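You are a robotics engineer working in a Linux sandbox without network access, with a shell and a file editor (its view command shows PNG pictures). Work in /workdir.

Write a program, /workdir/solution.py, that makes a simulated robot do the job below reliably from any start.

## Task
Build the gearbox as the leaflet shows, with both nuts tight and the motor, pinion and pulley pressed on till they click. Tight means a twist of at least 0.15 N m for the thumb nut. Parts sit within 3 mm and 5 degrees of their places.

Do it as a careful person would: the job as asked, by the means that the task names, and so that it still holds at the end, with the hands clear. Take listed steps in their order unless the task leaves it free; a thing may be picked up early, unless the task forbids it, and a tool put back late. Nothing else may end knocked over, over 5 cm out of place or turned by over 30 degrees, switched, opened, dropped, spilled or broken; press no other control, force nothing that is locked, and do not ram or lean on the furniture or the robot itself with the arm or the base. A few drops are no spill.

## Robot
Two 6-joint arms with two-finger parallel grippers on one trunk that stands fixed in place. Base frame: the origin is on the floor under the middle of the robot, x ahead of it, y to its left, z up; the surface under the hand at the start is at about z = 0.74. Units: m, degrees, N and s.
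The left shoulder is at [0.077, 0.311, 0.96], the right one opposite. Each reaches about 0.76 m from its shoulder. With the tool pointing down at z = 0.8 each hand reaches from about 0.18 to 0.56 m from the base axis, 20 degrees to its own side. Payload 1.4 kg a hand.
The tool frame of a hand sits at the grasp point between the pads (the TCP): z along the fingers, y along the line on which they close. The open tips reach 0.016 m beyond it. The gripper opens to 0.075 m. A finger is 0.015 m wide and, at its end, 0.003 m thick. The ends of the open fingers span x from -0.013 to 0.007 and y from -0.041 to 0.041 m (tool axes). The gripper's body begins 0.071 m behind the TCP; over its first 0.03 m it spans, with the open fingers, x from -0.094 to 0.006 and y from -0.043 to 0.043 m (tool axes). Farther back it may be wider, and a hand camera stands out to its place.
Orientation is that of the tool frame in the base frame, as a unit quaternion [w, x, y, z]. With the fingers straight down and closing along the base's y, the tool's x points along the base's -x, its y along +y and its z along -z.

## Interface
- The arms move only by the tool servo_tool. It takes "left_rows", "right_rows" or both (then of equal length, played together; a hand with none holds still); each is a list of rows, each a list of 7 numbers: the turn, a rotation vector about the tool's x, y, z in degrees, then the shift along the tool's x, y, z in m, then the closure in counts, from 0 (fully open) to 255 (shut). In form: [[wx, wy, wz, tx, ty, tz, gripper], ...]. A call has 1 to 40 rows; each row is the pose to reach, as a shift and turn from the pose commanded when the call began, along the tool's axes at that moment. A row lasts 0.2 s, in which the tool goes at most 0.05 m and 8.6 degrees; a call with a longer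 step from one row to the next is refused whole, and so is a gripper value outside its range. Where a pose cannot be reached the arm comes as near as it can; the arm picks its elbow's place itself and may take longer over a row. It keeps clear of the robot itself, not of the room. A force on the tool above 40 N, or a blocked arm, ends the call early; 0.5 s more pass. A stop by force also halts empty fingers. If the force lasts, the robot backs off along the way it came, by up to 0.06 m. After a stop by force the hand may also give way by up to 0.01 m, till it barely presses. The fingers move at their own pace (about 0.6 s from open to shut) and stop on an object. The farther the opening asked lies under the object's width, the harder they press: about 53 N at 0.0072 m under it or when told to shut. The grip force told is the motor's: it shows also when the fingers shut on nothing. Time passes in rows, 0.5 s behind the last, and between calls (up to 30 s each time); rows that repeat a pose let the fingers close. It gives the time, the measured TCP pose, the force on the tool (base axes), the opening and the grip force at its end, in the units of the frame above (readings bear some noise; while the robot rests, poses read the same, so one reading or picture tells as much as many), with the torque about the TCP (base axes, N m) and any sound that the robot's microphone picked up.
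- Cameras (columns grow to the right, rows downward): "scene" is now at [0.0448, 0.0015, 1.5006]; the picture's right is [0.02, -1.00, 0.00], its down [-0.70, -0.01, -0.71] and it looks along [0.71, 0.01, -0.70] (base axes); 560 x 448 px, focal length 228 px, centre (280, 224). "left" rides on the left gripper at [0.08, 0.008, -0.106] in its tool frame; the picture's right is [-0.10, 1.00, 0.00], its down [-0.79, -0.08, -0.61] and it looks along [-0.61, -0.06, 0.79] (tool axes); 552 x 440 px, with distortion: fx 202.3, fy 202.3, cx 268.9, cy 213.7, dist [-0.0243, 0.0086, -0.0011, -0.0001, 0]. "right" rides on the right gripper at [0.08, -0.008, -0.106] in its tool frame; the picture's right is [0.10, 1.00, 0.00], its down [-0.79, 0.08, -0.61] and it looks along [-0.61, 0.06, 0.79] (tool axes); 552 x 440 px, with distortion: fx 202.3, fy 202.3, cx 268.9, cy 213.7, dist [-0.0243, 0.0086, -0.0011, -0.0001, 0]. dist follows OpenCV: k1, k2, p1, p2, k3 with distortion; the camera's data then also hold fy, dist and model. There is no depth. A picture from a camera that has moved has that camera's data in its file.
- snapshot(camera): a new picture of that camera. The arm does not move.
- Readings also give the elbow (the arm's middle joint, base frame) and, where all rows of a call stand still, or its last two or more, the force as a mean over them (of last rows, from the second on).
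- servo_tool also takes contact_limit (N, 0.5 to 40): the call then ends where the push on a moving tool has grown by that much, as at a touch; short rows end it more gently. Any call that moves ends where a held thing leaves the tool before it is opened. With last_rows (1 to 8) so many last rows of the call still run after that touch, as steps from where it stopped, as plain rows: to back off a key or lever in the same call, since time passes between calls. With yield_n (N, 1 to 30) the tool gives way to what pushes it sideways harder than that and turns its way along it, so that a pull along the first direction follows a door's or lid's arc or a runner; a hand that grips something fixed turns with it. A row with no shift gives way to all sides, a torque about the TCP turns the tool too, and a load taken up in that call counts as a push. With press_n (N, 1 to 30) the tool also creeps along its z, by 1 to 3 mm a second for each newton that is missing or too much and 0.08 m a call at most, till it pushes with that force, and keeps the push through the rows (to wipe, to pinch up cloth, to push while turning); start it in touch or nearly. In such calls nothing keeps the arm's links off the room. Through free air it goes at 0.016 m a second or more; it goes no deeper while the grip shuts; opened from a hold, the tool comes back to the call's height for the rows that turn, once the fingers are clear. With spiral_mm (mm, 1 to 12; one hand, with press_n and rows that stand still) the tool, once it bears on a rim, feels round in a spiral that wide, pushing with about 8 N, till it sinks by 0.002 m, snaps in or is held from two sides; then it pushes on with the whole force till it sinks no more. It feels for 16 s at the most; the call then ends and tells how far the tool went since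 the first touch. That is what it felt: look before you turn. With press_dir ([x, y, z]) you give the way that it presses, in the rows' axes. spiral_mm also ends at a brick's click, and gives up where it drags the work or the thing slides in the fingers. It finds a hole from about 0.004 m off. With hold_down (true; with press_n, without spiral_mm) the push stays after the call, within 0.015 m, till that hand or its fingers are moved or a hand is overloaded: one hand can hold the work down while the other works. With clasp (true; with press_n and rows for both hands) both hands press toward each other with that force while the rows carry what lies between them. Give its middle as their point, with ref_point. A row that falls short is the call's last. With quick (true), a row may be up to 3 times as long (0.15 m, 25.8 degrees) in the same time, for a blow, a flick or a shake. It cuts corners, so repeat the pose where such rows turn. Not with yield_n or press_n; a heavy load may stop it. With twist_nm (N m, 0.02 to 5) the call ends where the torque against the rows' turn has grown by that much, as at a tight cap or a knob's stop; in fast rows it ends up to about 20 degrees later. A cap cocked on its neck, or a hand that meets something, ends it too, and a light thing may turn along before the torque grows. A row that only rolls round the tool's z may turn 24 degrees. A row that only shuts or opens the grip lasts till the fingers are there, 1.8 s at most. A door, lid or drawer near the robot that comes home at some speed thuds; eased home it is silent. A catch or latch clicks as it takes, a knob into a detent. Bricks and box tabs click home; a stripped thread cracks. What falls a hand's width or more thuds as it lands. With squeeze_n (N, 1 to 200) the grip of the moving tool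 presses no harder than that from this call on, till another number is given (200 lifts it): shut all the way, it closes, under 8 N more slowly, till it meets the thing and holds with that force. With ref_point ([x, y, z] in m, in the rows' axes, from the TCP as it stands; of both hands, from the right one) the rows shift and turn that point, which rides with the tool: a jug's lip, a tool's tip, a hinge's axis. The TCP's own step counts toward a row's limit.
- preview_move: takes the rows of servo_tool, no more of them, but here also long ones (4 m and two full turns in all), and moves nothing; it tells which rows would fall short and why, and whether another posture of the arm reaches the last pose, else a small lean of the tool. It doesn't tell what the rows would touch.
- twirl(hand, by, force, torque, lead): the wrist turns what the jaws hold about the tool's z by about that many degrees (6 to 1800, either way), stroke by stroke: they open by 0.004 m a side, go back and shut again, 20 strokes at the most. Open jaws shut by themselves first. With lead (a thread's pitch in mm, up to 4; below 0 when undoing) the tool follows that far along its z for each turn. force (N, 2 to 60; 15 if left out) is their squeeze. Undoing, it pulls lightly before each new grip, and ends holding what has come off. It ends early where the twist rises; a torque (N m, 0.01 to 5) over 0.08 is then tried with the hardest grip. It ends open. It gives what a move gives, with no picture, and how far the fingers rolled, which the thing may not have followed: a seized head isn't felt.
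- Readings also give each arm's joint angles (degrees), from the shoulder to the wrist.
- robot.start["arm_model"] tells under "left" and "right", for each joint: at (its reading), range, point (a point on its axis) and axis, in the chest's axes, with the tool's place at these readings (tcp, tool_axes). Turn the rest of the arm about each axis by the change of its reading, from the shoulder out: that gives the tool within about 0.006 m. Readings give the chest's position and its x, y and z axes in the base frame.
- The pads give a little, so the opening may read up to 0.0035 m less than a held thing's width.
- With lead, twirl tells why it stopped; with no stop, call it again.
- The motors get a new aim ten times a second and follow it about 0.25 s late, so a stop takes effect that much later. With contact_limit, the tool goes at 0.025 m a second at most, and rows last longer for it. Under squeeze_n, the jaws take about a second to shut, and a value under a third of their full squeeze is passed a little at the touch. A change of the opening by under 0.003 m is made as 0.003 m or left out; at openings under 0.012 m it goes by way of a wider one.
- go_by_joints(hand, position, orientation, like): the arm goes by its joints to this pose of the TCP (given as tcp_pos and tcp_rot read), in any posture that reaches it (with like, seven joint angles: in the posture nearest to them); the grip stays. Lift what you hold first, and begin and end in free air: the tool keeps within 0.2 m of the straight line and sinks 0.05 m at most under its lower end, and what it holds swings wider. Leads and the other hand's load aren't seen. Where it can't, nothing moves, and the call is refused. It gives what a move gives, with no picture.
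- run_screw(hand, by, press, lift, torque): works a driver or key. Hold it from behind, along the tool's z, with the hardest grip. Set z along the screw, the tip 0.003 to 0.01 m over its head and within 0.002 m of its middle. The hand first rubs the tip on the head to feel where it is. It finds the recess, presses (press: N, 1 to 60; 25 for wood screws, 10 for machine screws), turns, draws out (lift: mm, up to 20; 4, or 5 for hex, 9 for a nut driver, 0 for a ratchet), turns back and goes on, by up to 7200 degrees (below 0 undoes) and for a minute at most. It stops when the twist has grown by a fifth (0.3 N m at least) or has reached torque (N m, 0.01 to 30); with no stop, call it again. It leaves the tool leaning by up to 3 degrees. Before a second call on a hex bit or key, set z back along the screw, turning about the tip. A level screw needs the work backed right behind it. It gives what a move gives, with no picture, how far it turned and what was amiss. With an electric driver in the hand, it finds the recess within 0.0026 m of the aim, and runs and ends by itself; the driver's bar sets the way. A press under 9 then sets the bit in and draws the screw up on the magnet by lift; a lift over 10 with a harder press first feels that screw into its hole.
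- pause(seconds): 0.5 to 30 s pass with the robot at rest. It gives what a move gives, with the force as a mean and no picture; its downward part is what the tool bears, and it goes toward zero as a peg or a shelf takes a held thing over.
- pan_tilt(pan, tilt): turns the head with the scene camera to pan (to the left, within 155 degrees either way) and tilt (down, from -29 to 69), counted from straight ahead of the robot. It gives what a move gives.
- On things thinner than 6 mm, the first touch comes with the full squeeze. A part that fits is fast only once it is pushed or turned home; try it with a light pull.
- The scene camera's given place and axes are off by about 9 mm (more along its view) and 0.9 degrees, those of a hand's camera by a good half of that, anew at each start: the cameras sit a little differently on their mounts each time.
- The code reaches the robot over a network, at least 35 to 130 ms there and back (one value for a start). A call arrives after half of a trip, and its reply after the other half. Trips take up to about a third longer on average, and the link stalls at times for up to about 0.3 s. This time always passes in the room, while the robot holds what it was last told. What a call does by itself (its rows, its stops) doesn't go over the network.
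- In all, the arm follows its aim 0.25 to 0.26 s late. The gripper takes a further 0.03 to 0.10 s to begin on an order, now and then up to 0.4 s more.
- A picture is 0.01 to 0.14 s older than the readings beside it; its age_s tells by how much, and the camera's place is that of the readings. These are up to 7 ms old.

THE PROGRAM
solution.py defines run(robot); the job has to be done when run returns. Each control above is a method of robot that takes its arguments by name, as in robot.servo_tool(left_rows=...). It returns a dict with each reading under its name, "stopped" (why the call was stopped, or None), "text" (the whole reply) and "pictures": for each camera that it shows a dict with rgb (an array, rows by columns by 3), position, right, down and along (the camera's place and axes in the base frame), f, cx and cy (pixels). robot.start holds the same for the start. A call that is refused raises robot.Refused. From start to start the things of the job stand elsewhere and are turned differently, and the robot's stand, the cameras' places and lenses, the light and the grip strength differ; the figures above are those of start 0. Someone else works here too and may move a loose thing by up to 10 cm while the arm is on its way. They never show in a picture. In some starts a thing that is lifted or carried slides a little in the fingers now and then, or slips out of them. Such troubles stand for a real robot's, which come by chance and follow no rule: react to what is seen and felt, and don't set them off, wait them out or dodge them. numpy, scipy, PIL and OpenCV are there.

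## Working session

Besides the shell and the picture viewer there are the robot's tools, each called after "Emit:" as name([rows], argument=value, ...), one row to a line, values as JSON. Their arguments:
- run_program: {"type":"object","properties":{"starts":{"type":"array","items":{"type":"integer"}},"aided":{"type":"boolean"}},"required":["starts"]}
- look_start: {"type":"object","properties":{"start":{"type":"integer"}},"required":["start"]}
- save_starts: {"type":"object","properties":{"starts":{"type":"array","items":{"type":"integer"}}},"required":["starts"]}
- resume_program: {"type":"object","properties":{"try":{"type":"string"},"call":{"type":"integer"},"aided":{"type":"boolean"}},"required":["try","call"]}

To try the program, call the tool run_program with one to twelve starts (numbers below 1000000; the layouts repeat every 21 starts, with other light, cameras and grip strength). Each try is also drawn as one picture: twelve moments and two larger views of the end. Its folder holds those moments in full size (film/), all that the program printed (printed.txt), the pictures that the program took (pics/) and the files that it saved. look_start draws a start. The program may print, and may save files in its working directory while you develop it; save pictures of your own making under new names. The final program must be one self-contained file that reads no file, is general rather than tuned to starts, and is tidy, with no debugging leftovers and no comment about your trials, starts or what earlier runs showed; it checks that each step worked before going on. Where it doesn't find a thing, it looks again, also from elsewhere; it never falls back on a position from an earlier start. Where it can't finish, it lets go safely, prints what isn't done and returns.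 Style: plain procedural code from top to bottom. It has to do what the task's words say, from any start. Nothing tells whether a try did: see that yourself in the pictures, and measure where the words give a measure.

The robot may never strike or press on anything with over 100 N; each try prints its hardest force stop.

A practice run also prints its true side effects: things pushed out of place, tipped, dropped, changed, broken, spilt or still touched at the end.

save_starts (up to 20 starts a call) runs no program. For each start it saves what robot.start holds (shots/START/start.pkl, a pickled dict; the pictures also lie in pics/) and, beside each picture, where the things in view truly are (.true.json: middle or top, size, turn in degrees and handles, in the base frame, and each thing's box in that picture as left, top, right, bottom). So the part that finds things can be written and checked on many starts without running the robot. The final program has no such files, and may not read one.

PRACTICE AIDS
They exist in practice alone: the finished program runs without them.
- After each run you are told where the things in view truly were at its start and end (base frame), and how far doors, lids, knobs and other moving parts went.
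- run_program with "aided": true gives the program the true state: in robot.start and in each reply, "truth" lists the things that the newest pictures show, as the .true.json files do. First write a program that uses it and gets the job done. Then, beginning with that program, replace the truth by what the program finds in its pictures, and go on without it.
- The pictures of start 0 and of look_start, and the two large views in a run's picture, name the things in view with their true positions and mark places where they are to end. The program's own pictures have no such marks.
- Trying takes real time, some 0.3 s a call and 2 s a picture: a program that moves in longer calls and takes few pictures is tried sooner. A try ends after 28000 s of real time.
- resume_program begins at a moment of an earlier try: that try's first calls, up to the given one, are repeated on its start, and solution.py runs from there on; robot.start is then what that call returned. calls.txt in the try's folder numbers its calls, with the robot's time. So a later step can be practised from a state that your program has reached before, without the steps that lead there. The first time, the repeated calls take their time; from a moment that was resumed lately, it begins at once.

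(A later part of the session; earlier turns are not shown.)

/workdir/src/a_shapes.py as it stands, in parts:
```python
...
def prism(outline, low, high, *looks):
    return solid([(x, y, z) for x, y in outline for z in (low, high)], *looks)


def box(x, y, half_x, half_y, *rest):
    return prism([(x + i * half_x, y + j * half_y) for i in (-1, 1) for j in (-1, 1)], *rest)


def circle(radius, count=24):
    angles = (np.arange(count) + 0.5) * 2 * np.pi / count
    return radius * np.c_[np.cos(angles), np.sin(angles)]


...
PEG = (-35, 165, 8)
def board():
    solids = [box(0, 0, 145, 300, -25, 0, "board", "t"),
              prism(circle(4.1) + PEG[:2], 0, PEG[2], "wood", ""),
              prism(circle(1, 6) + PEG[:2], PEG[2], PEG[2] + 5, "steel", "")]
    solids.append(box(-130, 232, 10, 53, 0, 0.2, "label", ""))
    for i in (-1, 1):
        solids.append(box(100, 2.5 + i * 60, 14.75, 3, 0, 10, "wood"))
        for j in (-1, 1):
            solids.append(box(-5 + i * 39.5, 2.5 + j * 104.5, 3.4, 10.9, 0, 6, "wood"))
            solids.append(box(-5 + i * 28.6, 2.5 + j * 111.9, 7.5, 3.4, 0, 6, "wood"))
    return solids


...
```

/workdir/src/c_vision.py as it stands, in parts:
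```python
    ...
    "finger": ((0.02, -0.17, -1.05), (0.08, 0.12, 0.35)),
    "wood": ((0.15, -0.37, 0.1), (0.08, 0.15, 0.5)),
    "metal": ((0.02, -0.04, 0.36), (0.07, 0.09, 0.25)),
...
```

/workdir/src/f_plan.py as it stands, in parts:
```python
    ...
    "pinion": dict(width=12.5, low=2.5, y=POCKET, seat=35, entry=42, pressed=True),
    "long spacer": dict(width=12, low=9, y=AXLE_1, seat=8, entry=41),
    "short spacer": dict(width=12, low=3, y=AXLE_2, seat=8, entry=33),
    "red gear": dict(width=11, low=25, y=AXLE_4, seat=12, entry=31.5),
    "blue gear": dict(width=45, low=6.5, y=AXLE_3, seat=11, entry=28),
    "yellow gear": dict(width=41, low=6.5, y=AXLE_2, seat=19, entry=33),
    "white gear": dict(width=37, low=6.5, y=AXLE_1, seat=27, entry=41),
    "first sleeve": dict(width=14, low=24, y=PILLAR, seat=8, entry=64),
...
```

```bash
cd /workdir; cat src/h_parts.py dev/x5.py dev/hooks.py dev/common.py dev/off.py
```

```text
# ---------------------------------------------------------------- handling parts

def height_of(name):
    return max(shape["corners"][:, 2].max() for shape in SHAPES[name])


def heading_of(tool):
    return np.degrees(np.arctan2(-tool[0, 1], tool[1, 1]))


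def standing(name):
    """A part's pose, without its turn if it is round."""
    return where(name) if name in ("motor", "bridge") else pose(where(name)[:3, 3])


def take_hold(hand, name):
    """Tells the filter that the part now rides between the pads."""
    if name not in ("motor", "bridge"):
        frames[name].update(parent=None, local=standing(name) @ yawed(heading_of(where(hand))))
    attach(name, hand)
    local = frames[name]["local"]
    if name == "bridge":
        doubt(name, spread((1, 2, 1), 2))
        return
    doubt(name, spread((0.4, 2, 0.4), (2, 1, 2)))
    axis = unit(local[:3, 2] * (1, 0, 1))
    square = pose(local[:3, 3] * (1, 0, 1), turn(np.cross(local[:3, 2], axis)) @ local[:3, :3])
    constrain(name, hand, square, spread((np.inf, 0.15, np.inf), (0.4, np.inf, 0.4)))


def pick(hand, name, grip):
    part = PARTS[name]
    above = height_of(name) - part["low"] + 12
    look(hand)
    move(hand, lifted(standing(name) @ grip, above - 4), standing(name) @ grip, step=10)
    look(hand)
    settle(hand, standing(name) @ grip, 1.5, 1.3, 6)
    note('pick', name, where(name)[:3, 3], 'off', where(hand)[:3, 3] - (standing(name) @ grip)[:3, 3])
    set_opening(hand, 0, squeeze_n=200)
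    note('gap', arms[hand]["gap"], job["reply"][hand + "_finger_force"])
    if abs(arms[hand]["gap"] - part["width"] + 1) > 3.5:
        raise Failure("the fingers missed the " + name)
    take_hold(hand, name)
    move(hand, lifted(where(hand), 25), step=10)


def tool_over(hand, name, height, in_hand=None):
    """The tool's pose that holds a part upright over its seat, with its foot at a height."""
    goal = lifted(seat_of(name), height - PARTS[name]["seat"])
    if name not in ("motor", "bridge"):
        goal = goal @ yawed(arms[hand]["heading"])
    return goal @ inverse(frames[name]["local"])


def offset_of(name):
    """How far a part's foot is from its seat."""
    return where(name)[:3, 3] - seat_of(name)[:3, 3]


def watch(hand, target, heading, working):
    goal = plan_watch(hand, target, heading, working)
    if goal is not None:
        arms[hand]["opening"] = 75
        travel(hand, goal)
        look(hand)
    else: note('NO WATCH')


def pushing(hand, name, newtons):
    return strain(hand, where(name)[:3, 3], (0, 0, -newtons))


def wiggle(hand, name, radius, degrees=0):
    """Presses a part lightly on what it rests on and moves it round in small circles."""
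    arm, tool = arms[hand], where(hand)
    goal = tool_over(hand, name, where(name)[2, 3] - 1)
    middle = angles_for(hand, goal)[0] + arm["drag"].mean(0) + pushing(hand, name, 3.5)
    aims = []
    for angle in np.arange(12) * np.pi / 3:
        moved = pose(tool[:3, 3] + radius * np.array([np.cos(angle), np.sin(angle), 0]),
                     turn(UP * np.radians(degrees) * np.sin(1.5 * angle)) @ tool[:3, :3])
        aims.append(middle + angles_for(hand, moved)[0] - arm["angles"])
    play(hand, aims + [middle])
def do(name):
    part=PARTS[name];lean=0;nut='nut' in name
    if name=='bridge': h,tilt,fetch,put,lean='left',42,-90,-90,24
    elif name=='motor': h,tilt,fetch,put='left',31,0,0
    else: h,tilt,fetch,put=plan_grip(name)
    if nut:
        tilt=32;put=40 if part['y']>0 else 70
        if part['y']>0: h='right';put=0
    note('=====',name,h,tilt,fetch,put);o=OTHER[h]
    grip=grip_pose(name,fetch,tilt,lean);arms[h]['heading']=put
    arms[h]["opening"] = min(part["width"] + 16, 75)
    travel(h,lifted(standing(name)@grip,height_of(name)-part['low']+15))
    tgt=seat_of(name)[:3,3]*(1,1,0)+UP*part['entry']
    gp=seat_of(name)@grip_pose(name,put,tilt,lean)
    work=sum([hand_solids(h,lifted(gp,z),40) for z in (0,part['entry']-part['seat']+30)],[])
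    watch(o,tgt,put,work)
    pick(h,name,grip);look(h);note('lifted',tilt_of(name),truth(name))
    travel(h,tool_over(h,name,part['entry']+8));both(h,name,'hover')
    dz=part['entry']-part['seat'];job['heard']=''
    for att in range(4):
        settle(h,tool_over(h,name,part['entry']+4),1,2,2);both(h,name,'ready')
        settle(h,tool_over(h,name,part['entry']+4),0.7,2,3)
        lower(h,offset_of(name)[2]-dz+5,2);status('down',h,name)
        if offset_of(name)[2]<dz-3: break
        both(h,name,'stuck')
        for r in (1.5,2.5):
            wiggle(h,name,r,0.8*(name=='bridge'));status('wiggle%g'%r,h,name)
            if offset_of(name)[2]<dz-2.5 or nut: break
        if offset_of(name)[2]<dz-2.5 or nut: break
        move(h,tool_over(h,name,part['entry']+8),step=8)
    else: raise Failure('no entry')
    if nut:
        both(h,name,'nut on');return h,tilt
    z=offset_of(name)[2]+part['seat']
    path=[angles_for(h,tool_over(h,name,zz))[0] for zz in np.linspace(z,part['seat'],int(max(z-part['seat'],0)/3)+2)[1:]]
    play(h,led(h,path,2));status('seat',h,name)
    for f in (3,6,9,12,15,18,21,24,27) if part.get('pressed') else (3,):
        if 'snap' in job['heard']: break
        play(h,[angles_for(h,tool_over(h,name,part['seat']))[0]+arms[h]['drag'].mean(0)+pushing(h,name,f)]*2);status('press%d'%f,h,name)
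        if job['reply']['stopped']: break
    play(h,[angles_for(h,tool_over(h,name,part['seat']))[0]+arms[h]['drag'].mean(0)+pushing(h,name,1.5)]*2)
    both(h,name,'pressed')
    attach(name,'plate');doubt(name,spread((.5,.5,2),1))
    set_opening(h,part['width']+7);move(h,lifted(where(h),height_of(name)-part['low']+18),step=10)
    both(h,name,'left')
def screw(h,name,tilt,h0,h1,n):
    part=PARTS[name];arm=arms[h];o=OTHER[h]
    travel(o,tool_at((-110, SIDE[o] * 250, 135), 0, 30))
    for k in range(n):
        z=where(name)[2,3]
        axis=seat_of(name)[:3,3]*(1,1,0)+UP*z
        hs=heading_of(where(h)) if k==0 else h0
        start=where(h) if k==0 else pose(axis)@grip_pose(name,h0,tilt)
        def about(d): return pose(axis)@yawed(d)@pose(-axis)@(tool_over(h,name,z) if k==0 else start)
        path=[arm['angles']]
        ds=np.linspace(0,h1-hs,int(abs(h1-hs)/7)+2)[1:]
        for d in ds: path.append(angles_for(h,about(d),path[-1])[0])
        aims=led(h,path[1:]);q=arm['angles']
        for i in range(len(aims)):
            arm['angles']=path[i+1];aims[i]=aims[i]+strain(h,axis,(0,0,-3))
        arm['angles']=q
        play(h,aims,squeeze_n=14);r=job['reply']
        status('turned %d'%k,h,name);note('     M',r[h+'_moment'],'head',heading_of(where(h)),r[h+'_finger_force'])
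        attach(name,'plate');constrain(name,'plate',pose((0,part['y'],0),frames[name]['local'][:3,:3]),spread((.3,.3,np.inf),(1,1,np.inf)));doubt(name,spread((.3,.3,1),.5))
        set_opening(h,38)
        look(h);note('     open',offset_of(name),truth(name))
        axis=seat_of(name)[:3,3]*(1,1,0)+UP*where(name)[2,3]
        path=[arm['angles']]
        for d in np.linspace(h1,h0,int(abs(h1-h0)/7.5)+2)[1:]: path.append(angles_for(h,pose(axis+UP*1)@grip_pose(name,d,tilt),path[-1])[0])
        play(h,led(h,path[1:]));look(h)
        note('     back',offset_of(name),truth(name),where(h)[:3,3]-(pose(axis)@grip_pose(name,h0,tilt))[:3,3])
        set_opening(h,0,squeeze_n=14);attach(name,h)
def run(robot):
    robot=_Spy(robot);dev_start(robot)
    try:
        for n in list(PARTS)[:11]: do(n)
        h,tilt=do('second nut')
        screw(h,'second nut',tilt,70,-30,12)
    except Exception: note(_tb.format_exc())


# ---- development logging
import pickle as _pk, time as _tm, traceback as _tb
np.set_printoptions(precision=2,suppress=True,linewidth=220)
_LOG=[];_TXT=open('dev.txt','w',buffering=1)
def note(*a): print('[%d %.0f]'%(len(_LOG),job.get('reply',{}).get('clock',0)),*a,file=_TXT)
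class _Spy:
    def __init__(s,robot): s.r=robot;s.start=robot.start;s.Refused=robot.Refused;s.f=open('log.pkl','wb');s.add('start',{},robot.start)
    def add(s,n,k,r):
        r=dict(r)
        if n!='start' and 'pictures' in r: r['pictures']={c:{a:b for a,b in p.items() if a!='rgb'} for c,p in r['pictures'].items()}
        _LOG.append(n);_pk.dump((n,k,r,{h:arms[h].get('aim') for h in arms}),s.f);s.f.flush()
        if 'truth' in r: job['truth']=r['truth']
    def __getattr__(s,n):
        def f(**k):
            r=getattr(s.r,n)(**k);s.add(n,k,r)
            if r.get('stopped') or 'reach' in r.get('text',''): note('STOP',r.get('stopped'),[l for l in r['text'].split('\n') if 'reach' in l])
            return r
        return f
TRUE={'blue gear':(-85,245,0),'white gear':(-3,245,0),'yellow gear':(79,245,0),'motor':(-95,165,0),'pinion':(-35,165,8),'long spacer':(25,165,0),'short spacer':(85,165,0),'bridge':(100,2.5,10),
 'first nut':(-95,-170,0),'second nut':(-35,-170,0),'first sleeve':(25,-170,0),'second sleeve':(85,-170,0),'red gear':(-85,-245,0),'pulley':(10,-245,0)}
TN={'blue gear':'blue double gear','white gear':'white double gear','yellow gear':'yellow double gear','motor':'gearbox motor','pinion':'pinion gear','bridge':'bridge bar','first nut':'thumb nut','second nut':'thumb nut','first sleeve':'pillar sleeve','second sleeve':'pillar sleeve','red gear':'red output gear','pulley':'output pulley'}
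def truth(name):
    c=carried(where(name),(0,0,height_of(name)/2))
    ts=[(np.array(t['centre'])*1000-(550,25,765),t['tilt'],t['yaw']) for t in job.get('truth',[]) if t['name']==TN.get(name,name)]
    if not ts: return ''
    t=min(ts,key=lambda t:np.linalg.norm(t[0]-c))
    return 'err %s tilt %s yaw %s'%(c-t[0],t[1],t[2])
def tilt_of(name): return np.degrees(where(name)[:2,2])
def both(h,name,tag):
    a=look(h);o1=offset_of(name);b=look(OTHER[h])
    ag=[np.round(agreement(v['edges'],name),2) if v['edges'] else None for v in (a,b)]
    sl=relative(name,'plate')[1];sd=np.sqrt(np.diag(sl@belief['covariance']@sl.T))[:3]
    note(tag,o1,offset_of(name),'sd',sd,'tilt',tilt_of(name),*ag,truth(name))
def dev_start(robot):
    set_up(robot)
    for n in TRUE: set_frame(n,None,pose(TRUE[n]),spread((1,1,0),(0,0,1 if n in('bridge','motor') else 0)),SHAPES[n])
    for h in HANDS:
        move(h, tool_at((-110, SIDE[h] * 190, 135), -SIDE[h] * 20, 30));look(h)
        move(h, tool_at((-50, SIDE[h] * 200, 130), SIDE[h] * 10, 30));look(h)
def status(tag,h,name):
    r=job['reply'];note(tag,offset_of(name),'F',r[h+'_ft_force'],'lead',np.degrees(arms[h]['aim']-arms[h]['angles']),'gap',arms[h]['gap'],r.get('heard',''))
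# offline helpers
import sys,pickle,glob,json,time,os
from PIL import Image
def load_src(names='abc'):
    src=''.join(open(f).read() for f in sorted(glob.glob('/workdir/src/[%s]_*.py'%names)))
    open('/tmp/lib.py','w').write(src)
    exec(compile(src,'/tmp/lib.py','exec'),globals())
load_src(os.environ.get('SRC','a-g'))
np.set_printoptions(precision=2,suppress=True,linewidth=200)
TRUE={'blue gear':(-85,245,0),'white gear':(-3,245,0),'yellow gear':(79,245,0),'motor':(-95,165,0),'pinion':(-35,165,8),'long spacer':(25,165,0),'short spacer':(85,165,0),'bridge':(100,2.5,10),
 'first nut':(-95,-170,0),'second nut':(-35,-170,0),'first sleeve':(25,-170,0),'second sleeve':(85,-170,0),'red gear':(-85,-245,0),'pulley':(10,-245,0)}
def draw(view,edges,k=3,crop=None):
    im=cv2.resize((np.clip(view['light'],0,1)**(1/2.2)*255).astype(np.uint8),None,fx=k,fy=k,interpolation=cv2.INTER_CUBIC)
    eye=where(view['frame']);pl=[where(n) for n in frames]
    X=np.array([carried(pl[f],l) for f,l in zip(edges['frame'],edges['local'])]).reshape(-1,3)
    for p,r in zip(project(view,eye,X),edges.get('miss',np.zeros(len(X)))):
        col=(0,255,255) if abs(r)<.4 else (255,255,0) if abs(r)<1 else (255,0,0)
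        cv2.circle(im,tuple(np.round(((p+.5)*k-.5)*16).astype(int)),12,col,-1,cv2.LINE_AA,4)
    if 'scene' not in view['frame']: im=im[::-1,::-1]
    if crop: im=im[crop[1]*k:crop[3]*k,crop[0]*k:crop[2]*k]
    return im
def save(ims,cols=1,name='/tmp/a.png'):
    h=max(i.shape[0] for i in ims);w=max(i.shape[1] for i in ims)
    W=np.zeros((h*((len(ims)+cols-1)//cols),w*cols,3),np.uint8)
    for k,i in enumerate(ims): W[k//cols*h:k//cols*h+i.shape[0],k%cols*w:k%cols*w+i.shape[1]]=i
    Image.fromarray(W).save(name)
def true_world(start):
    frames.clear();arms.clear();belief['covariance']=np.zeros((0,0))
    frames['board']=dict(parent=None,local=pose(),solids=board())
    set_frame('base',None,pose((-550,-25,-765)),spread(5,(.2,.2,.5)))
    set_frame('plate',None,pose((-5,2.5,0)),spread((1,1,0),(0,0,.3)),plate())
    for h in HANDS:set_up_hand(h,start)
    for n,s in part_shapes().items(): set_frame(n,None,pose(TRUE[n]),spread((1,1,0),(0,0,1 if n in('bridge','motor') else 0)),s)
def read_log(run):
    L=[];f=open(glob.glob(f'/workdir/runs/{run}*/log.pkl')[0],'rb')
    while True:
        try:L.append(pickle.load(f))
        except EOFError:return L
def picture(run,i,L):
    n,k,r,_=L[i];c=k['camera'];fs=sorted(glob.glob(f'/workdir/runs/{run}*/pics/*_{c}.png'))
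    fs=[f for f in fs if not os.path.basename(f).startswith('000')]
    j=sum(1 for x in L[1:i] if c in x[2].get('pictures',{}))
    return dict(r['pictures'][c],rgb=np.array(Image.open(fs[j]).convert('RGB')))
def views_of(run): return pickle.load(open(glob.glob(f'/workdir/runs/{run}*/views.pkl')[0],'rb'))
def stage(d,parts=True):
    "flat world with the poses of a dumped look"
    frames.clear();belief['covariance']=np.zeros((0,0))
    sol={'board':board(),'plate':plate(),**SHAPES}
    for h in HANDS:
        sol[h+' palm']=palm(SIDE[h])
        for s in(-1,1): sol[h,s]=finger(s)
    for n,T in d['poses'].items():
        if n in HANDS: n=n+' palm'
        if n in SHAPES and not parts: continue
        frames[n]=dict(parent=None,local=T,solids=sol.get(n,[]))
    v=make_view(d['hand'],dict(d['pic'],rgb=np.array(Image.open(d['file']).convert('RGB'))));v['eye']=d['eye']
    return v
```

```bash
cd /workdir; ls runs; ls runs/011*1 | head -30; cat runs/011*start1/dev.txt | tail -120; cat dev/m2.py dev/replay.py dev/v6.py
```

```text
002_start1
003_start1
004_start1
005_start1
006_start1
006_start2
006_start3
007_start0
007_start1
007_start4
007_start5
007_start6
007_start7
008_start1
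008_start5
009_start1
010_start1
011_start1
011_start2
calls.txt
dev.txt
film
film.png
log.pkl
pics
printed.txt
solution.py
views.pkl
[182 246] stuck [ 0.24  0.42 22.28] [ 0.18  0.39 22.34] sd [0.09 0.07 0.08] tilt [-0.06 -0.2 ] [  0.79 164.  ] [ 0.94 97.  ] err [-0.06 -0.51  0.34] tilt 0 yaw -130.0
[183 250] wiggle1.5 [-1.13  0.07 15.17] F [-1.0, -0.7, 0.2] lead [-0.04  0.86  0.2   3.11  0.06 -0.09] gap 9.9 
[184 252] seat [-0.31 -0.01  0.9 ] F [1.0, -0.3, 1.6] lead [-0.07  0.61  0.76 -0.86  0.36 -0.3 ] gap 9.9 
[185 253] press3 [-0.99  0.2   0.2 ] F [1.2, 0.6, 2.4] lead [-0.05  1.12  0.74  1.64  0.03 -0.1 ] gap 9.9 
[188 254] pressed [-0.38  0.13  0.16] [-0.38  0.13  0.17] sd [0.09 0.06 0.08] tilt [ 0.2  -0.02] [  0.77 164.  ] [ 0.83 84.  ] err [0.48 0.32 0.17] tilt 0 yaw -130.0
[192 259] left [-0.43 -0.2   0.12] [-0.3  -0.09  0.04] sd [0.16 0.14 0.11] tilt [0.2  0.04] [  0.76 195.  ] [  0.9 117. ] err [ 0.56 -0.87  0.04] tilt 0 yaw -130.0
[192 259] ===== blue gear left 42 -80 -70
[198 273]    settle [-1.07 -1.37  0.61]
[199 275]    settle [ 0.03 -1.7   0.75]
[200 277]    settle [ 0.68 -0.73  0.93]
[200 277] pick blue gear [-84.93 244.94   0.  ] off [-0.68  0.73 -0.93]
[201 278] gap 42.0 52.0
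[203 280] lifted [ 0.57 -0.66] err [-0.49  0.02  0.43] tilt 0 yaw -90.0
[206 284] hover [-2.07  1.69 23.7 ] [-2.07  1.72 23.71] sd [0.17 0.33 0.12] tilt [ 0.02 -0.26] [  0.88 114.  ] [ 0.62 71.  ] err [ 0.67 -1.1  -0.29] tilt 1 yaw -80.0
[206 284]    settle [ 2.1  -1.61 -2.75]
[207 287]    settle [-0.04  0.32 -0.55]
[209 287] ready [-0.22 -0.16 20.56] [-0.24 -0.09 20.59] sd [0.15 0.22 0.09] tilt [-0.12  0.02] [  0.84 116.  ] [ 0.74 72.  ] err [ 0.49 -0.87  0.59] tilt 1 yaw -80.0
[209 287]    settle [0.27 0.08 0.42]
[210 290] down [-0.08 -0.01 11.3 ] F [0.8, 0.3, 1.3] lead [ 0.26  0.55  0.49 -0.68  0.22  0.27] gap 42.0 
[211 291] seat [-0.22 -0.11  0.4 ] F [-0.8, 0.1, 1.8] lead [ 0.2   0.54  0.81 -1.09  0.19  0.36] gap 42.0 
[212 292] press3 [-0.34  0.57 -0.58] F [5.6, -0.9, 1.7] lead [0.07 0.85 0.87 1.28 0.84 0.09] gap 42.0 
[215 293] pressed [-0.01 -0.55  0.  ] [-0.02 -0.52  0.03] sd [0.14 0.21 0.08] tilt [0.12 0.01] [  0.56 104.  ] [ 0.56 61.  ] err [ 0.73 -0.3   0.03] tilt 0 yaw -80.0
[219 298] left [ 0.   -0.32  0.06] [-0.08  0.    0.24] sd [0.2  0.28 0.15] tilt [ 0.26 -0.49] [  0.82 127.  ] [ 0.7 82. ] err [0.69 0.16 0.24] tilt 0 yaw -80.0
[219 298] ===== yellow gear left 36 -20 -70
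[225 309]    settle [ 0.1   0.76 -0.05]
[225 309] pick yellow gear [ 79.52 245.37   0.  ] off [-0.1  -0.76  0.05]
[226 310] gap 38.4 52.1
[228 312] lifted [ 0.75 -0.19] err [ 0.52  0.65 -0.  ] tilt 0 yaw -90.0
[231 316] hover [ 0.91  4.44 21.75] [ 0.95  4.35 21.67] sd [0.15 0.23 0.13] tilt [-0.03 -0.18] [  0.84 109.  ] [ 0.72 68.  ] err [ 0.66 -0.44 -0.33] tilt 1 yaw -140.0
[231 316]    settle [-0.88 -4.26 -3.68]
[232 319]    settle [ 0.7  -0.76 -0.68]
[233 321]    settle [-0.96  1.72 -1.21]
[235 321] ready [ 1.33 -1.68 19.3 ] [ 1.32 -1.64 19.3 ] sd [0.13 0.18 0.1 ] tilt [-0.1   0.46] [  0.83 109.  ] [ 0.79 67.  ] err [ 0.01 -0.35  0.3 ] tilt 1 yaw -140.0
[235 321]    settle [-1.28  1.45 -1.26]
[236 323]    settle [0.37 0.08 1.6 ]
[237 325] down [-0.11 -0.27 10.29] F [-0.2, 0.9, 1.0] lead [ 0.29  0.92 -0.05  0.17  0.15  0.02] gap 38.4 
[238 326] seat [ 0.6   0.99 -0.04] F [-7.1, 2.8, 1.9] lead [ 0.14  0.69  0.31 -0.31 -0.36 -0.03] gap 38.4 
[239 328] press3 [ 0.12  0.53 -0.16] F [0.8, -1.2, 1.8] lead [0.01 1.01 0.41 1.58 0.47 0.03] gap 38.4 
[242 329] pressed [-0.19 -0.08  0.14] [-0.2  -0.08  0.13] sd [0.13 0.16 0.09] tilt [-0.16 -0.19] [ 0.71 79.  ] [ 0.73 60.  ] err [ 0.49 -0.87  0.13] tilt 1 yaw -141.0
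[246 333] left [-0.04  0.06  0.35] [-0.02 -0.16  0.15] sd [0.21 0.25 0.15] tilt [ 0.24 -0.47] [  0.91 116.  ] [ 0.88 77.  ] err [0.7  0.02 0.15] tilt 0 yaw -141.0
[246 333] ===== white gear left 36 -30 -70
[252 344]    settle [-0.01 -0.31  0.76]
[252 344] pick white gear [ -2.69 245.28   0.  ] off [ 0.01  0.31 -0.76]
[253 346] gap 34.2 51.7
[255 348] lifted [0.39 0.03] err [0.38 0.22 0.18] tilt 0 yaw -90.0
[258 352] hover [ 0.14  0.71 21.52] [ 0.18  0.6  21.41] sd [0.15 0.21 0.12] tilt [-0.   -0.01] [ 0.71 94.  ] [ 0.9 60. ] err [-0.15 -0.16  0.41] tilt 0 yaw -130.0
[258 352]    settle [-0.18 -0.6  -3.41]
[259 354]    settle [1.73 0.74 1.11]
[260 356]    settle [-0.18 -0.2  -2.15]
[262 356] ready [ 0.71 -0.1  20.9 ] [ 0.71 -0.11 20.83] sd [0.14 0.17 0.1 ] tilt [-0.65  0.29] [ 0.72 95.  ] [ 0.8 61. ] err [ 0.3  -0.83  0.83] tilt 1 yaw -130.0
[262 356]    settle [-0.48 -0.01 -2.78]
[263 359]    settle [-2.47 -0.01 -1.15]
[264 360]    settle [ 1.07 -0.11  1.18]
[265 362]    settle [1.46 0.8  0.57]
[266 364] down [-0.36 -1.19 15.99] F [-0.6, 1.5, 2.9] lead [ 0.27  1.04  1.27 -1.35  0.35  0.35] gap 34.2 
[268 364] stuck [-0.34 -1.   16.14] [-0.36 -0.95 16.13] sd [0.13 0.14 0.1 ] tilt [-0.14  0.04] [ 0.8 95. ] [ 0.82 60.  ] err [ 0.29 -0.7   0.13] tilt 0 yaw -130.0
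[269 368] wiggle1.5 [-0.37  1.13 10.53] F [0.8, -1.3, 1.1] lead [0.02 0.58 0.65 1.8  0.55 0.24] gap 34.2 
[270 369] seat [0.59 1.84 0.93] F [0.4, 0.4, 2.3] lead [ 0.09  0.75  0.35 -0.26 -0.38  0.29] gap 34.2 
[271 370] press3 [0.02 1.78 0.74] F [0.9, -1.1, 2.9] lead [0.17 0.97 0.67 1.06 0.63 0.22] gap 34.2 
[274 371] pressed [-0.33  0.14  0.43] [-0.32  0.12  0.41] sd [0.13 0.14 0.09] tilt [-0.06 -0.17] [ 0.51 68.  ] [ 0.68 50.  ] err [ 0.34 -0.66  0.41] tilt 0 yaw -130.0
[278 375] left [-0.3   0.17  0.34] [-0.31  0.14  0.27] sd [0.27 0.29 0.17] tilt [ 0.31 -0.37] [ 0.75 88.  ] [ 0.78 69.  ] err [ 0.39 -0.66  0.27] tilt 0 yaw -128.0
[278 375] ===== first sleeve right 48 30 20
[284 389]    settle [-0.21 -0.74 -0.96]
[284 389] pick first sleeve [  25.12 -170.09    0.  ] off [0.21 0.74 0.96]
[285 391] gap 12.3 52.0
[287 393] lifted [0.09 0.19] err [0.37 0.02 0.64] tilt 1 yaw -86.0
[290 397] hover [-0.11 -2.3  63.03] [-0.34 -2.4  63.12] sd [0.16 0.11 0.11] tilt [ 0.05 -0.34] [ 0.94 49.  ] [ 0.91 35.  ] err [ 0.28 -0.26  0.12] tilt 0 yaw -96.0
[290 397]    settle [ 0.31  2.63 -3.11]
[291 400]    settle [ 1.72 -2.05 -2.03]
[292 401]    settle [-0.33 -0.83 -1.49]
[294 401] ready [-1.59  3.16 61.82] [-1.63  3.14 61.85] sd [0.14 0.09 0.09] tilt [ 0.04 -0.02] [ 0.98 52.  ] [ 0.86 36.  ] err [-0.03 -0.61  0.85] tilt 0 yaw -96.0
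[294 401]    settle [ 1.6  -3.11 -1.85]
[295 404]    settle [0.06 0.57 2.18]
[296 406]    settle [1.11 0.06 4.31]
[297 408]    settle [-0.04  0.08 -0.26]
[298 409] down [ 0.08 -0.08 52.94] F [2.2, 1.7, 1.0] lead [-0.22  0.68  0.17 -0.33 -0.2  -0.2 ] gap 12.3 
[299 413] seat [ 1.36 -0.3   1.15] F [-4.9, -4.8, 1.8] lead [-0.15  0.82  0.44 -0.27 -0.14 -0.22] gap 12.3 
[300 414] press3 [ 1.1  -0.81  0.33] F [-2.3, -2.1, 2.4] lead [ 0.14  1.37  0.61  2.81 -0.36  0.18] gap 12.3 
[303 416] pressed [-0.35 -0.09  0.15] [-0.27 -0.06  0.15] sd [0.14 0.08 0.08] tilt [-0.18 -0.13] [ 1. 48.] [ 0.92 26.  ] err [0.26 0.16 0.15] tilt 0 yaw -96.0
[307 420] left [-0.02  0.15  0.17] [-0.1   0.1   0.22] sd [0.17 0.13 0.13] tilt [-0.13 -0.11] [ 0.96 73.  ] [ 0.76 42.  ] err [0.44 0.32 0.22] tilt 0 yaw -96.0
[307 420] ===== second sleeve right 42 20 30
[313 433]    settle [0.49 0.89 0.09]
[313 433] pick second sleeve [  85.12 -170.16    0.  ] off [-0.49 -0.89 -0.09]
[314 435] gap 12.3 51.9
[316 437] lifted [-0.21 -0.01] err [-0.38 -0.7   0.2 ] tilt 1 yaw -91.0
[319 440] hover [-0.   -2.11 62.87] [-0.24 -2.29 63.06] sd [0.16 0.12 0.13] tilt [-0.3  -0.38] [ 0.83 48.  ] [ 1. 32.] err [ 0.42 -0.16  0.06] tilt 1 yaw -81.0
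[319 440]    settle [ 0.46  2.52 -3.  ]
[320 443]    settle [ 0.93 -1.62 -1.03]
[321 444]    settle [ 0.06 -0.47 -1.18]
[323 444] ready [-1.08  2.34 60.73] [-1.1   2.32 60.73] sd [0.13 0.1  0.12] tilt [-0.02 -0.15] [ 0.82 50.  ] [ 1. 34.] err [-0.35 -0.46 -0.27] tilt 1 yaw -81.0
[323 444]    settle [ 1.08 -2.17 -0.72]
[324 447]    settle [ 0.04 -0.86  0.61]
[325 448]    settle [-0.16  0.09 -1.12]
[326 450] down [-0.25 -0.9  50.19] F [0.3, 0.5, 1.5] lead [-0.28  0.76  0.33 -0.48 -0.31 -0.36] gap 12.0 
[327 454] seat [ 0.17 -0.12 -0.26] F [-1.9, -2.0, 4.8] lead [ 0.06  0.74  0.32 -0.23  0.26 -0.32] gap 12.0 
[328 456] press3 [-0.57 -0.08 -0.3 ] F [1.8, 0.8, 3.5] lead [ 0.02  1.07  0.63  2.35  0.32 -0.1 ] gap 12.0 
[331 457] pressed [-0.18  0.42  0.29] [-0.2   0.41  0.3 ] sd [0.12 0.09 0.09] tilt [-0.08 -0.29] [ 1. 46.] [ 1. 27.] err [ 0.52 -0.42  0.3 ] tilt 1 yaw -81.0
[335 461] left [-0.07  0.65  0.13] [-0.23  0.52  0.19] sd [0.16 0.13 0.16] tilt [-0.32 -0.2 ] [ 0.94 72.  ] [ 1. 46.] err [ 0.4  -0.27  0.19] tilt 0 yaw -81.0
[335 461] ===== bridge left 42 -90 -90
[341 474]    settle [-1.88  0.03 -2.14]
[342 477]    settle [-3.64 -3.13 -2.23]
[343 478]    settle [-2.1   1.02 -2.27]
[344 480]    settle [-0.07 -0.82 -2.02]
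[345 482]    settle [-2.45  1.49 -2.41]
[346 484]    settle [-1.54  1.27 -2.41]
[347 485]    settle [-1.45  1.37 -1.96]
[347 485] pick bridge [99.43  2.58 10.  ] off [ 1.45 -1.37  1.96]
[348 487] gap 20.7 51.8
[350 488] lifted [ 0.74 -0.56] err [3.44 0.22 2.69] tilt 1 yaw -90.0
[350 488] Traceback (most recent call last):
  File "solution.py", line 1344, in run
    for n in list(PARTS)[:11]: do(n)
                               ~~^^^
  File "solution.py", line 1286, in do
    travel(h,tool_over(h,name,part['entry']+8));both(h,name,'hover')
    ~~~~~~^^^^^^^^^^^^^^^^^^^^^^^^^^^^^^^^^^^^^
  File "solution.py", line 1094, in travel
    raise Failure("the way is blocked")
<run_path>.Failure: the way is blocked

# m2.py RUN cols scale crop logindex[:crop]...   (the last snapshot at or before that note number; negative crop size centres on bright/none)
import sys,glob,pickle,os
from PIL import Image,ImageDraw
run,cols,k,crop=sys.argv[1],int(sys.argv[2]),float(sys.argv[3]),eval(sys.argv[4])
d=glob.glob(f'/workdir/runs/{run}*')[0]
L=[];f=open(d+'/log.pkl','rb')
while True:
    try:L.append(pickle.load(f))
    except EOFError:break
snaps=[i for i,x in enumerate(L) if x[0]=='snapshot']
ims=[]
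for n in sys.argv[5:]:
    c=crop
    if ':' in n: n,c=n.split(':');c=eval(c)
    i=max(j for j in snaps if j<int(n));cam=L[i][1]['camera']
    fs=[f for f in sorted(glob.glob(f'{d}/pics/*_{cam}.png'),key=lambda f:int(os.path.basename(f).split('_')[0]))][1:]
    f=fs[sum(1 for x in L[1:i] if cam in x[2].get('pictures',{}))]
    im=Image.open(f).convert('RGB')
    if 'scene' not in f: im=im.rotate(180)
    if c: im=im.crop(c)
    im=im.resize((int(im.width*k),int(im.height*k)),Image.BICUBIC);ImageDraw.Draw(im).text((2,2),'%d %s'%(i+1,cam),fill=(255,0,255));ims.append(im)
w,h=max(i.width for i in ims),max(i.height for i in ims)
W=Image.new('RGB',(w*cols,h*((len(ims)+cols-1)//cols)))
for j,i in enumerate(ims):W.paste(i,(j%cols*w,j//cols*h))
W.save('/tmp/a.png')
# replay.py RUN : replays a run's own solution.py on its log, dumping the state after each look
import sys,glob,pickle,os,numpy as np
from PIL import Image
d=glob.glob(f'/workdir/runs/{sys.argv[1]}*')[0]
L=[];f=open(d+'/log.pkl','rb')
while True:
    try:L.append(pickle.load(f))
    except EOFError:break
os.makedirs('/tmp/rp'+sys.argv[1],exist_ok=True);os.chdir('/tmp/rp'+sys.argv[1])
G={'__name__':'x'};exec(compile(open(d+'/solution.py').read(),'sol','exec'),G)
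files={c:sorted(glob.glob(f'{d}/pics/*_{c}.png'),key=lambda f:int(os.path.basename(f).split('_')[0]))[1:] for c in('left','right','scene')}
class R:
    class Refused(Exception):pass
    start=L[0][2];i=0;last=None
    def __getattr__(s,n):
        def f(**k):
            R.i+=1;m,kk,r,_=L[R.i];assert m==n,(R.i,m,n)
            r=dict(r)
            if 'pictures' in r:
                for c in list(r['pictures']):
                    R.last=files[c].pop(0);r['pictures']={c:dict(r['pictures'][c],rgb=np.array(Image.open(R.last).convert('RGB')))}
            return r
        return f
out=[];look=G['look']
def look2(h):
    v=look(h)
    out.append(dict(i=R.i+1,hand=h,file=R.last,pic=L[R.i][2]['pictures'][h],eye=v['eye'],poses={n:G['where'](n) for n in G['frames']},parents={n:f['parent'] for n,f in G['frames'].items()}))
    return v
G['look']=look2
try:G['run'](R())
except Exception as e:print(repr(e))
pickle.dump(out,open(d+'/views.pkl','wb'));print(len(out))
from off import *
d=views_of('008_start5')[0];v=stage(d);im=np.array(Image.open(d['file']).convert('RGB'))
g=grid((0,0,0),160,320,.5);p=project(v,v['eye'],g).astype(np.float32).reshape(641,1281,2)
out=[]
for d in (views_of('008_start5')[0],views_of('008_start5')[2]):
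    v=stage(d);im=np.array(Image.open(d['file']).convert('RGB'));p=project(v,v['eye'],g).astype(np.float32).reshape(641,1281,2)
    out.append(cv2.remap(im,p[...,0],p[...,1],cv2.INTER_LINEAR)[:200,900:][::-1,::-1])
    m=(np.abs(g-(-130,232,0))[:,:2]<(6,40)).all(1);t=sampled(v['tint'],project(v,v['eye'],g[m])[None])[0];print(t.mean(0),t.std(0))
save(out,2)
```

View /workdir/start0/pics/000_scene.png

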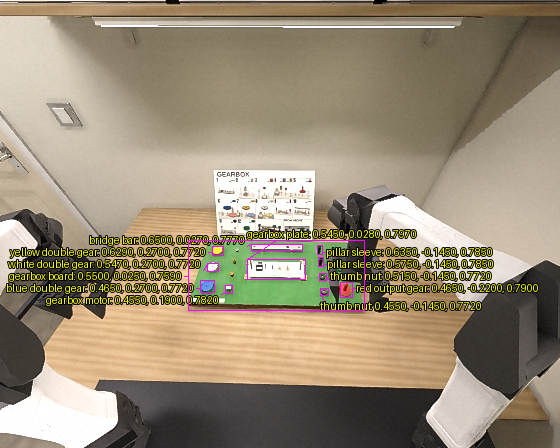

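```bash
cd /workdir; python3 dev/m2.py 011_start1 2 1.4 None 335 339 341 350; cat shots/1/pics/000_scene.true.json | head -c 3500
```

```text
{"time_s": 0.0, "things": [{"name": "white double gear", "centre": [0.547, 0.27, 0.772], "size": [0.036, 0.036, 0.014], "yaw": -90.0, "tilt": 0, "foot_top_z": [0.765, 0.779], "box": [194, 236, 206, 247]}, {"name": "yellow double gear", "centre": [0.629, 0.27, 0.772], "size": [0.04, 0.04, 0.014], "yaw": -90.0, "tilt": 0, "foot_top_z": [0.765, 0.779], "box": [199, 216, 212, 226]}, {"name": "blue double gear", "centre": [0.465, 0.27, 0.772], "size": [0.044, 0.044, 0.014], "yaw": -90.0, "tilt": 0, "foot_top_z": [0.765, 0.779], "box": [185, 258, 202, 272]}, {"name": "red output gear", "centre": [0.465, -0.22, 0.79], "size": [0.048, 0.048, 0.05], "yaw": -90.0, "tilt": 0, "foot_top_z": [0.765, 0.815], "box": [355, 263, 373, 281]}, {"name": "long spacer", "centre": [0.575, 0.19, 0.774], "size": [0.012, 0.012, 0.019], "yaw": -90.0, "tilt": 0, "foot_top_z": [0.765, 0.784]}, {"name": "short spacer", "centre": [0.635, 0.19, 0.77], "size": [0.012, 0.012, 0.011], "yaw": -90.0, "tilt": 0, "foot_top_z": [0.765, 0.776]}, {"name": "pillar sleeve", "centre": [0.575, -0.145, 0.785], "size": [0.014, 0.014, 0.04], "yaw": -90.0, "tilt": 0, "foot_top_z": [0.765, 0.805], "box": [332, 232, 339, 243]}, {"name": "pillar sleeve", "centre": [0.635, -0.145, 0.785], "size": [0.014, 0.014, 0.04], "yaw": -90.0, "tilt": 0, "foot_top_z": [0.765, 0.805], "box": [331, 217, 337, 228]}, {"name": "bridge bar", "centre": [0.65, 0.027, 0.777], "size": [0.209, 0.022, 0.005], "yaw": -90.0, "tilt": 0, "foot_top_z": [0.775, 0.78], "box": [248, 214, 313, 223]}, {"name": "gearbox motor", "centre": [0.455, 0.19, 0.782], "size": [0.02, 0.015, 0.034], "yaw": -90.0, "tilt": 0, "foot_top_z":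 [0.765, 0.799], "box": [216, 264, 225, 273]}, {"name": "pinion gear", "centre": [0.515, 0.19, 0.778], "size": [0.012, 0.012, 0.01], "yaw": -90.0, "tilt": 0, "foot_top_z": [0.773, 0.783]}, {"name": "thumb nut", "centre": [0.455, -0.145, 0.772], "size": [0.024, 0.024, 0.014], "yaw": -90.0, "tilt": 0, "foot_top_z": [0.765, 0.779], "box": [334, 269, 343, 278]}, {"name": "thumb nut", "centre": [0.515, -0.145, 0.772], "size": [0.024, 0.024, 0.014], "yaw": -90.0, "tilt": 0, "foot_top_z": [0.765, 0.779], "box": [332, 252, 341, 260]}, {"name": "output pulley", "centre": [0.56, -0.22, 0.771], "size": [0.036, 0.036, 0.012], "yaw": -90.0, "tilt": 0, "foot_top_z": [0.765, 0.777], "box": [353, 239, 366, 251]}]}
```

View /tmp/a.png

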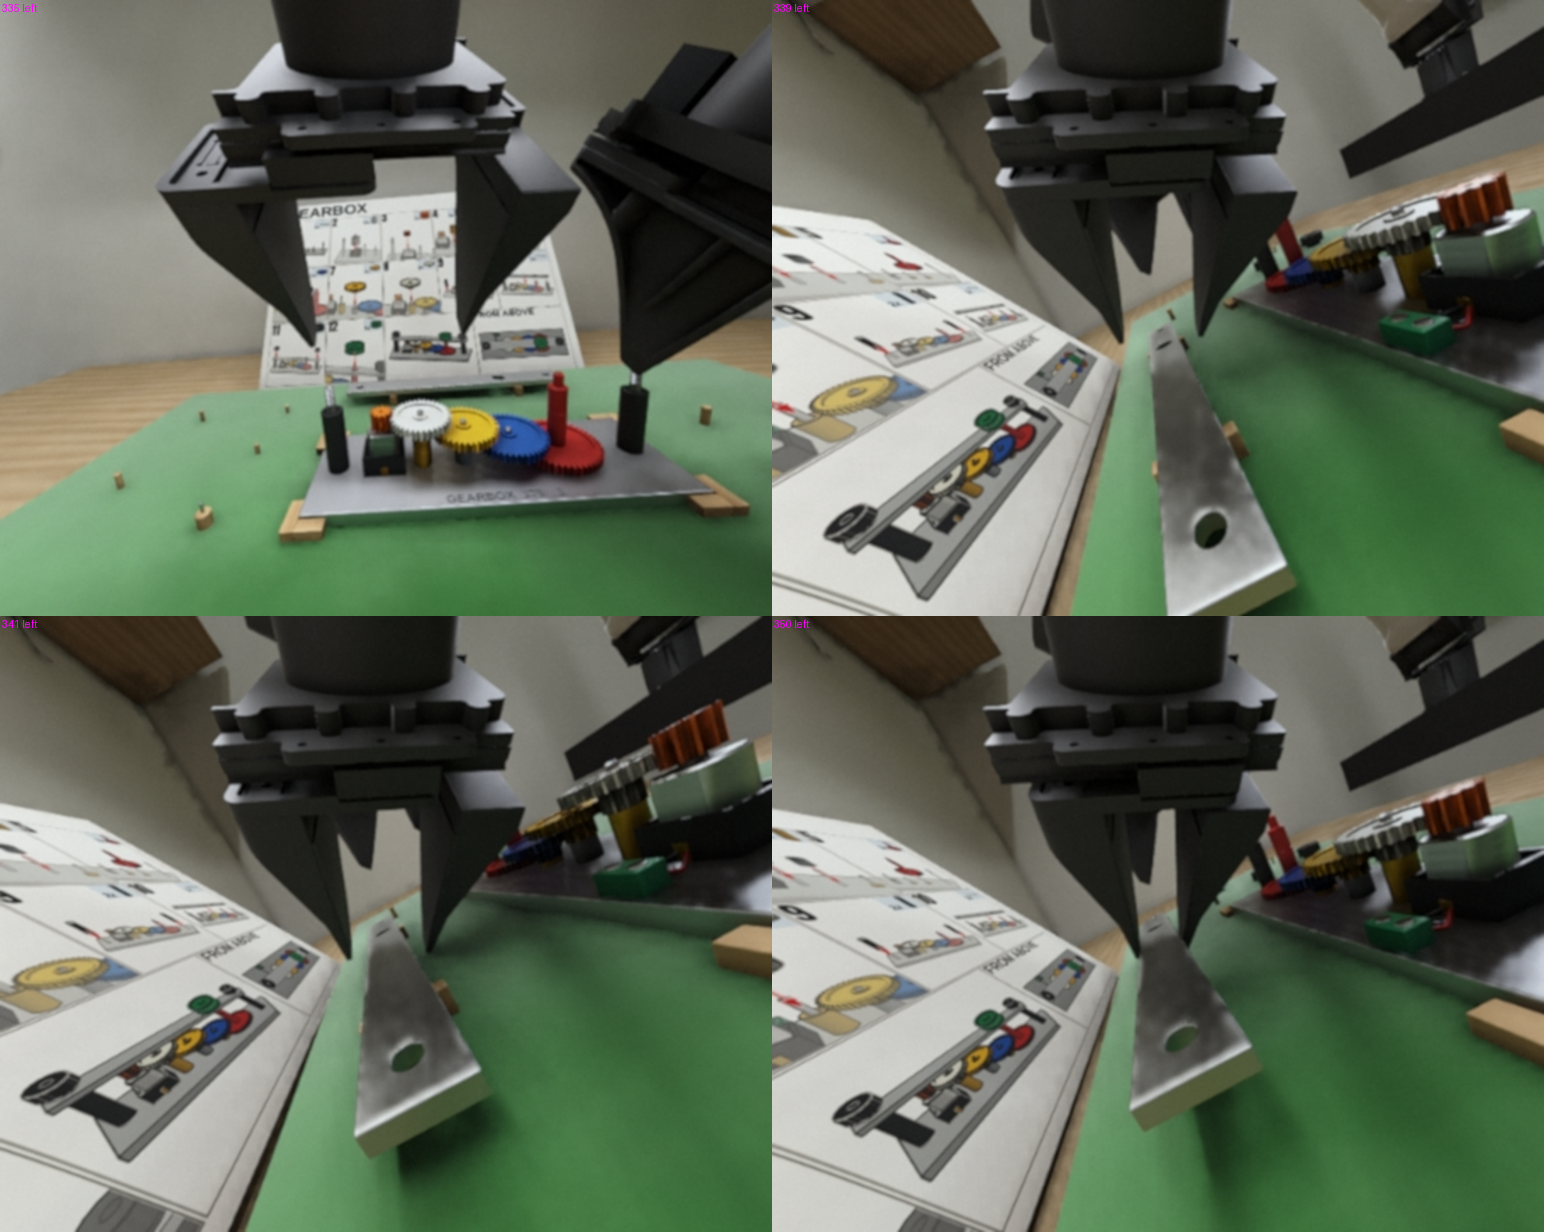

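```bash
cd /workdir; python3 - <<'E'
import re
p='src/a_shapes.py';s=open(p).read()
s=s.replace('''              prism(circle(1, 6) + PEG[:2], PEG[2], PEG[2] + 5, "steel", "")]
    solids.append(box(-130, 232, 10, 53, 0, 0.2, "label", ""))
''','''              prism(circle(1, 6) + PEG[:2], PEG[2], PEG[2] + 5, "steel", ""),
              box(-132, 231, 7.5, 57, 0, 0.2, "label", "")]
''')
open(p,'w').write(s)
p='src/c_vision.py';s=open(p).read()
s=s.replace('''    "wood": ((''','''    "label": ((0.02, -0.16, 0.25), (0.08, 0.13, 0.6)),
    "wood": ((''')
open(p,'w').write(s)
p='src/f_plan.py';s=open(p).read()
for a,b in (('seat=8, entry=41','seat=8, entry=44'),('seat=8, entry=33','seat=8, entry=36'),('entry=31.5','entry=35'),('seat=19, entry=33','seat=19, entry=36'),('seat=27, entry=41','seat=27, entry=44')):
    assert a in s; s=s.replace(a,b)
open(p,'w').write(s)
E
cat dev/v4.py dev/v3.py dev/v2.py; ls runs/007_start0 runs/007_start0/pics; cat dev/x4.py
```

```text
from off import *
L=read_log(sys.argv[1]);true_world(L[0][2]);h=sys.argv[2]
for i in range(int(sys.argv[3]),int(sys.argv[4])):
    n,k,r,_=L[i]
    if n!='servo_tool' or h+'_rows' not in k: continue
    aim=L[i+1][3][h];read_arm(h,r);q=arms[h]['angles'].copy()
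    A=forward(h,aim)[0];M=read_pose(h,r)
    print(i+1,len(k[h+'_rows']),'aim',np.degrees(aim),'rep',np.array(r[h+'_joint angles'])[JOINTS],'aimpos',A[:3,3].round(1),'pos',M[:3,3],'F',r[h+'_ft_force'],r['clock'])
from off import *
L=read_log(sys.argv[1]);true_world(L[0][2]);h=sys.argv[2]
prev=None
for i in range(int(sys.argv[3]),int(sys.argv[4])):
    n,k,r,_=L[i]
    if n!='servo_tool' or h+'_rows' not in k: continue
    aim=L[i+1][3][h];read_arm(h,r);q=arms[h]['angles'].copy()
    if prev is not None: print(i+1,len(k[h+'_rows']),'daim',np.degrees(aim-prev[0]),'dq',np.degrees(q-prev[1]),'lead',np.degrees(aim-q))
    prev=aim,q
from off import *
L=read_log('009_start1');true_world(L[0][2])
print(np.degrees(arms['left']['limits']).T)
def ang(hand,tool):
    a,m=angles_for(hand,tool,np.radians([0,30,80,35,90,0]));return np.degrees(a),m
print('bar pick: q3 by (heading,lean) rows, tilt cols')
for hand,along in(('left',0),('left',25)):
  for heading,lean in((-90,0),(-90,10),(-90,15),(-90,20),(-90,25),(-90,30),(-80,0),(-70,0),(-60,0),(-50,0),(-80,10),(-75,15)):
    row=[]
    for tilt in (30,36,42,48,54,60):
        a,m=ang(hand,where('bridge')@grip_pose('bridge',heading,tilt,-lean if 0 else lean,along));row.append('%3d/%3d'%(a[2],a[3]) if m<.5 else '  -%3d '%m)
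    print(hand,along,heading,lean,*row, tool_at((0,0,0),heading,40,lean)[:3,2])
print('nut strokes: ease by heading')
for hand,name in(('left','first nut'),('right','second nut')):
  for tilt in (24,28,32,36,42):
    row=[]
    for heading in range(-130,91,10):
        row.append('%3d'%ease(hand,seat_of(name)@grip_pose(name,heading*SIDE[hand],tilt)))
    print(hand,tilt,*row)
print('       ',*['%3d'%h for h in range(-130,91,10)])
runs/007_start0:
calls.txt
dev.txt
film
film.png
log.pkl
pics
printed.txt
solution.py

runs/007_start0/pics:
000_left.json
000_left.png
000_right.json
000_right.png
000_scene.json
000_scene.png
004_scene.json
004_scene.png
006_left.json
006_left.png
009_left.json
009_left.png
011_left.json
011_left.png
014_right.json
014_right.png
016_right.json
016_right.png
019_right.json
019_right.png
022_left.json
022_left.png
025_right.json
025_right.png
027_left.json
027_left.png
028_right.json
028_right.png
030_left.json
030_left.png
031_right.json
031_right.png
034_left.json
034_left.png
035_right.json
035_right.png
037_left.json
037_left.png
038_right.json
038_right.png
045_right.json
045_right.png
047_left.json
047_left.png
050_right.json
050_right.png
051_left.json
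051_left.png
053_right.json
053_right.png
054_left.json
054_left.png
057_right.json
057_right.png
058_left.json
058_left.png
060_right.json
060_right.png
061_left.json
061_left.png
067_left.json
067_left.png
070_left.json
070_left.png
072_left.json
072_left.png
074_left.json
074_left.png
077_left.json
077_left.png
079_left.json
079_left.png
081_left.json
081_left.png
083_left.json
083_left.png
087_left.json
087_left.png
089_left.json
089_left.png
091_left.json
091_left.png
093_left.json
093_left.png
095_left.json
095_left.png
098_left.json
098_left.png
100_left.json
100_left.png
111_left.json
111_left.png
121_left.json
121_left.png
132_left.json
132_left.png
144_right.json
144_right.png
147_right.json
147_right.png
149_right.json
149_right.png
151_right.json
151_right.png
153_right.json
153_right.png
155_right.json
155_right.png
158_right.json
158_right.png
160_right.json
160_right.png
170_right.json
170_right.png
180_right.json
180_right.png
190_right.json
190_right.png
200_right.json
200_right.png
def run(robot):
    robot=_Spy(robot);set_up(robot)
    h='left';arm=arms[h];rng=np.random.default_rng(0)
    for goal in (tool_at((25,165,70),-90,28),tool_at((-5,65,100),-20,34)):
        move(h,lifted(goal,20),step=30)
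        q=angles_for(h,goal)[0]
        for mode in 'ABCDEF':
            P=[];Q=[]
            for it in range(8):
                up=angles_for(h,pose((*rng.normal(0,1,2),rng.uniform(30,40)))@goal)[0]
                play(h,[up]*2)
                aims=[q+(up-q)*s for s in (.6,.3,.1,0)]
                e=np.radians(np.eye(6))
                if mode=='B': aims+=[q+s*e[5] for s in (1,-1,1,-1,1,0)]
                if mode=='C': aims+=[q]*6
                if mode=='D': aims+=[q+s*e[0] for s in (.25,-.25,.25,-.25,.25,0)]
                if mode=='F': aims=[q+(up-q)*s for s in (.8,.6,.45,.3,.2,.1,.05,0)]
                if mode=='E': play(h,aims[:2]);jump(h,forward(h,q)[0])
                else: play(h,aims)
                P.append(where(h)[:3,3]-goal[:3,3]);Q.append(np.array(job['reply'][h+'_joint angles'])[JOINTS]-np.degrees(q))
            note(mode,'pos',np.mean(P,0),np.std(P,0),'q',np.mean(Q,0),np.std(Q,0))
```

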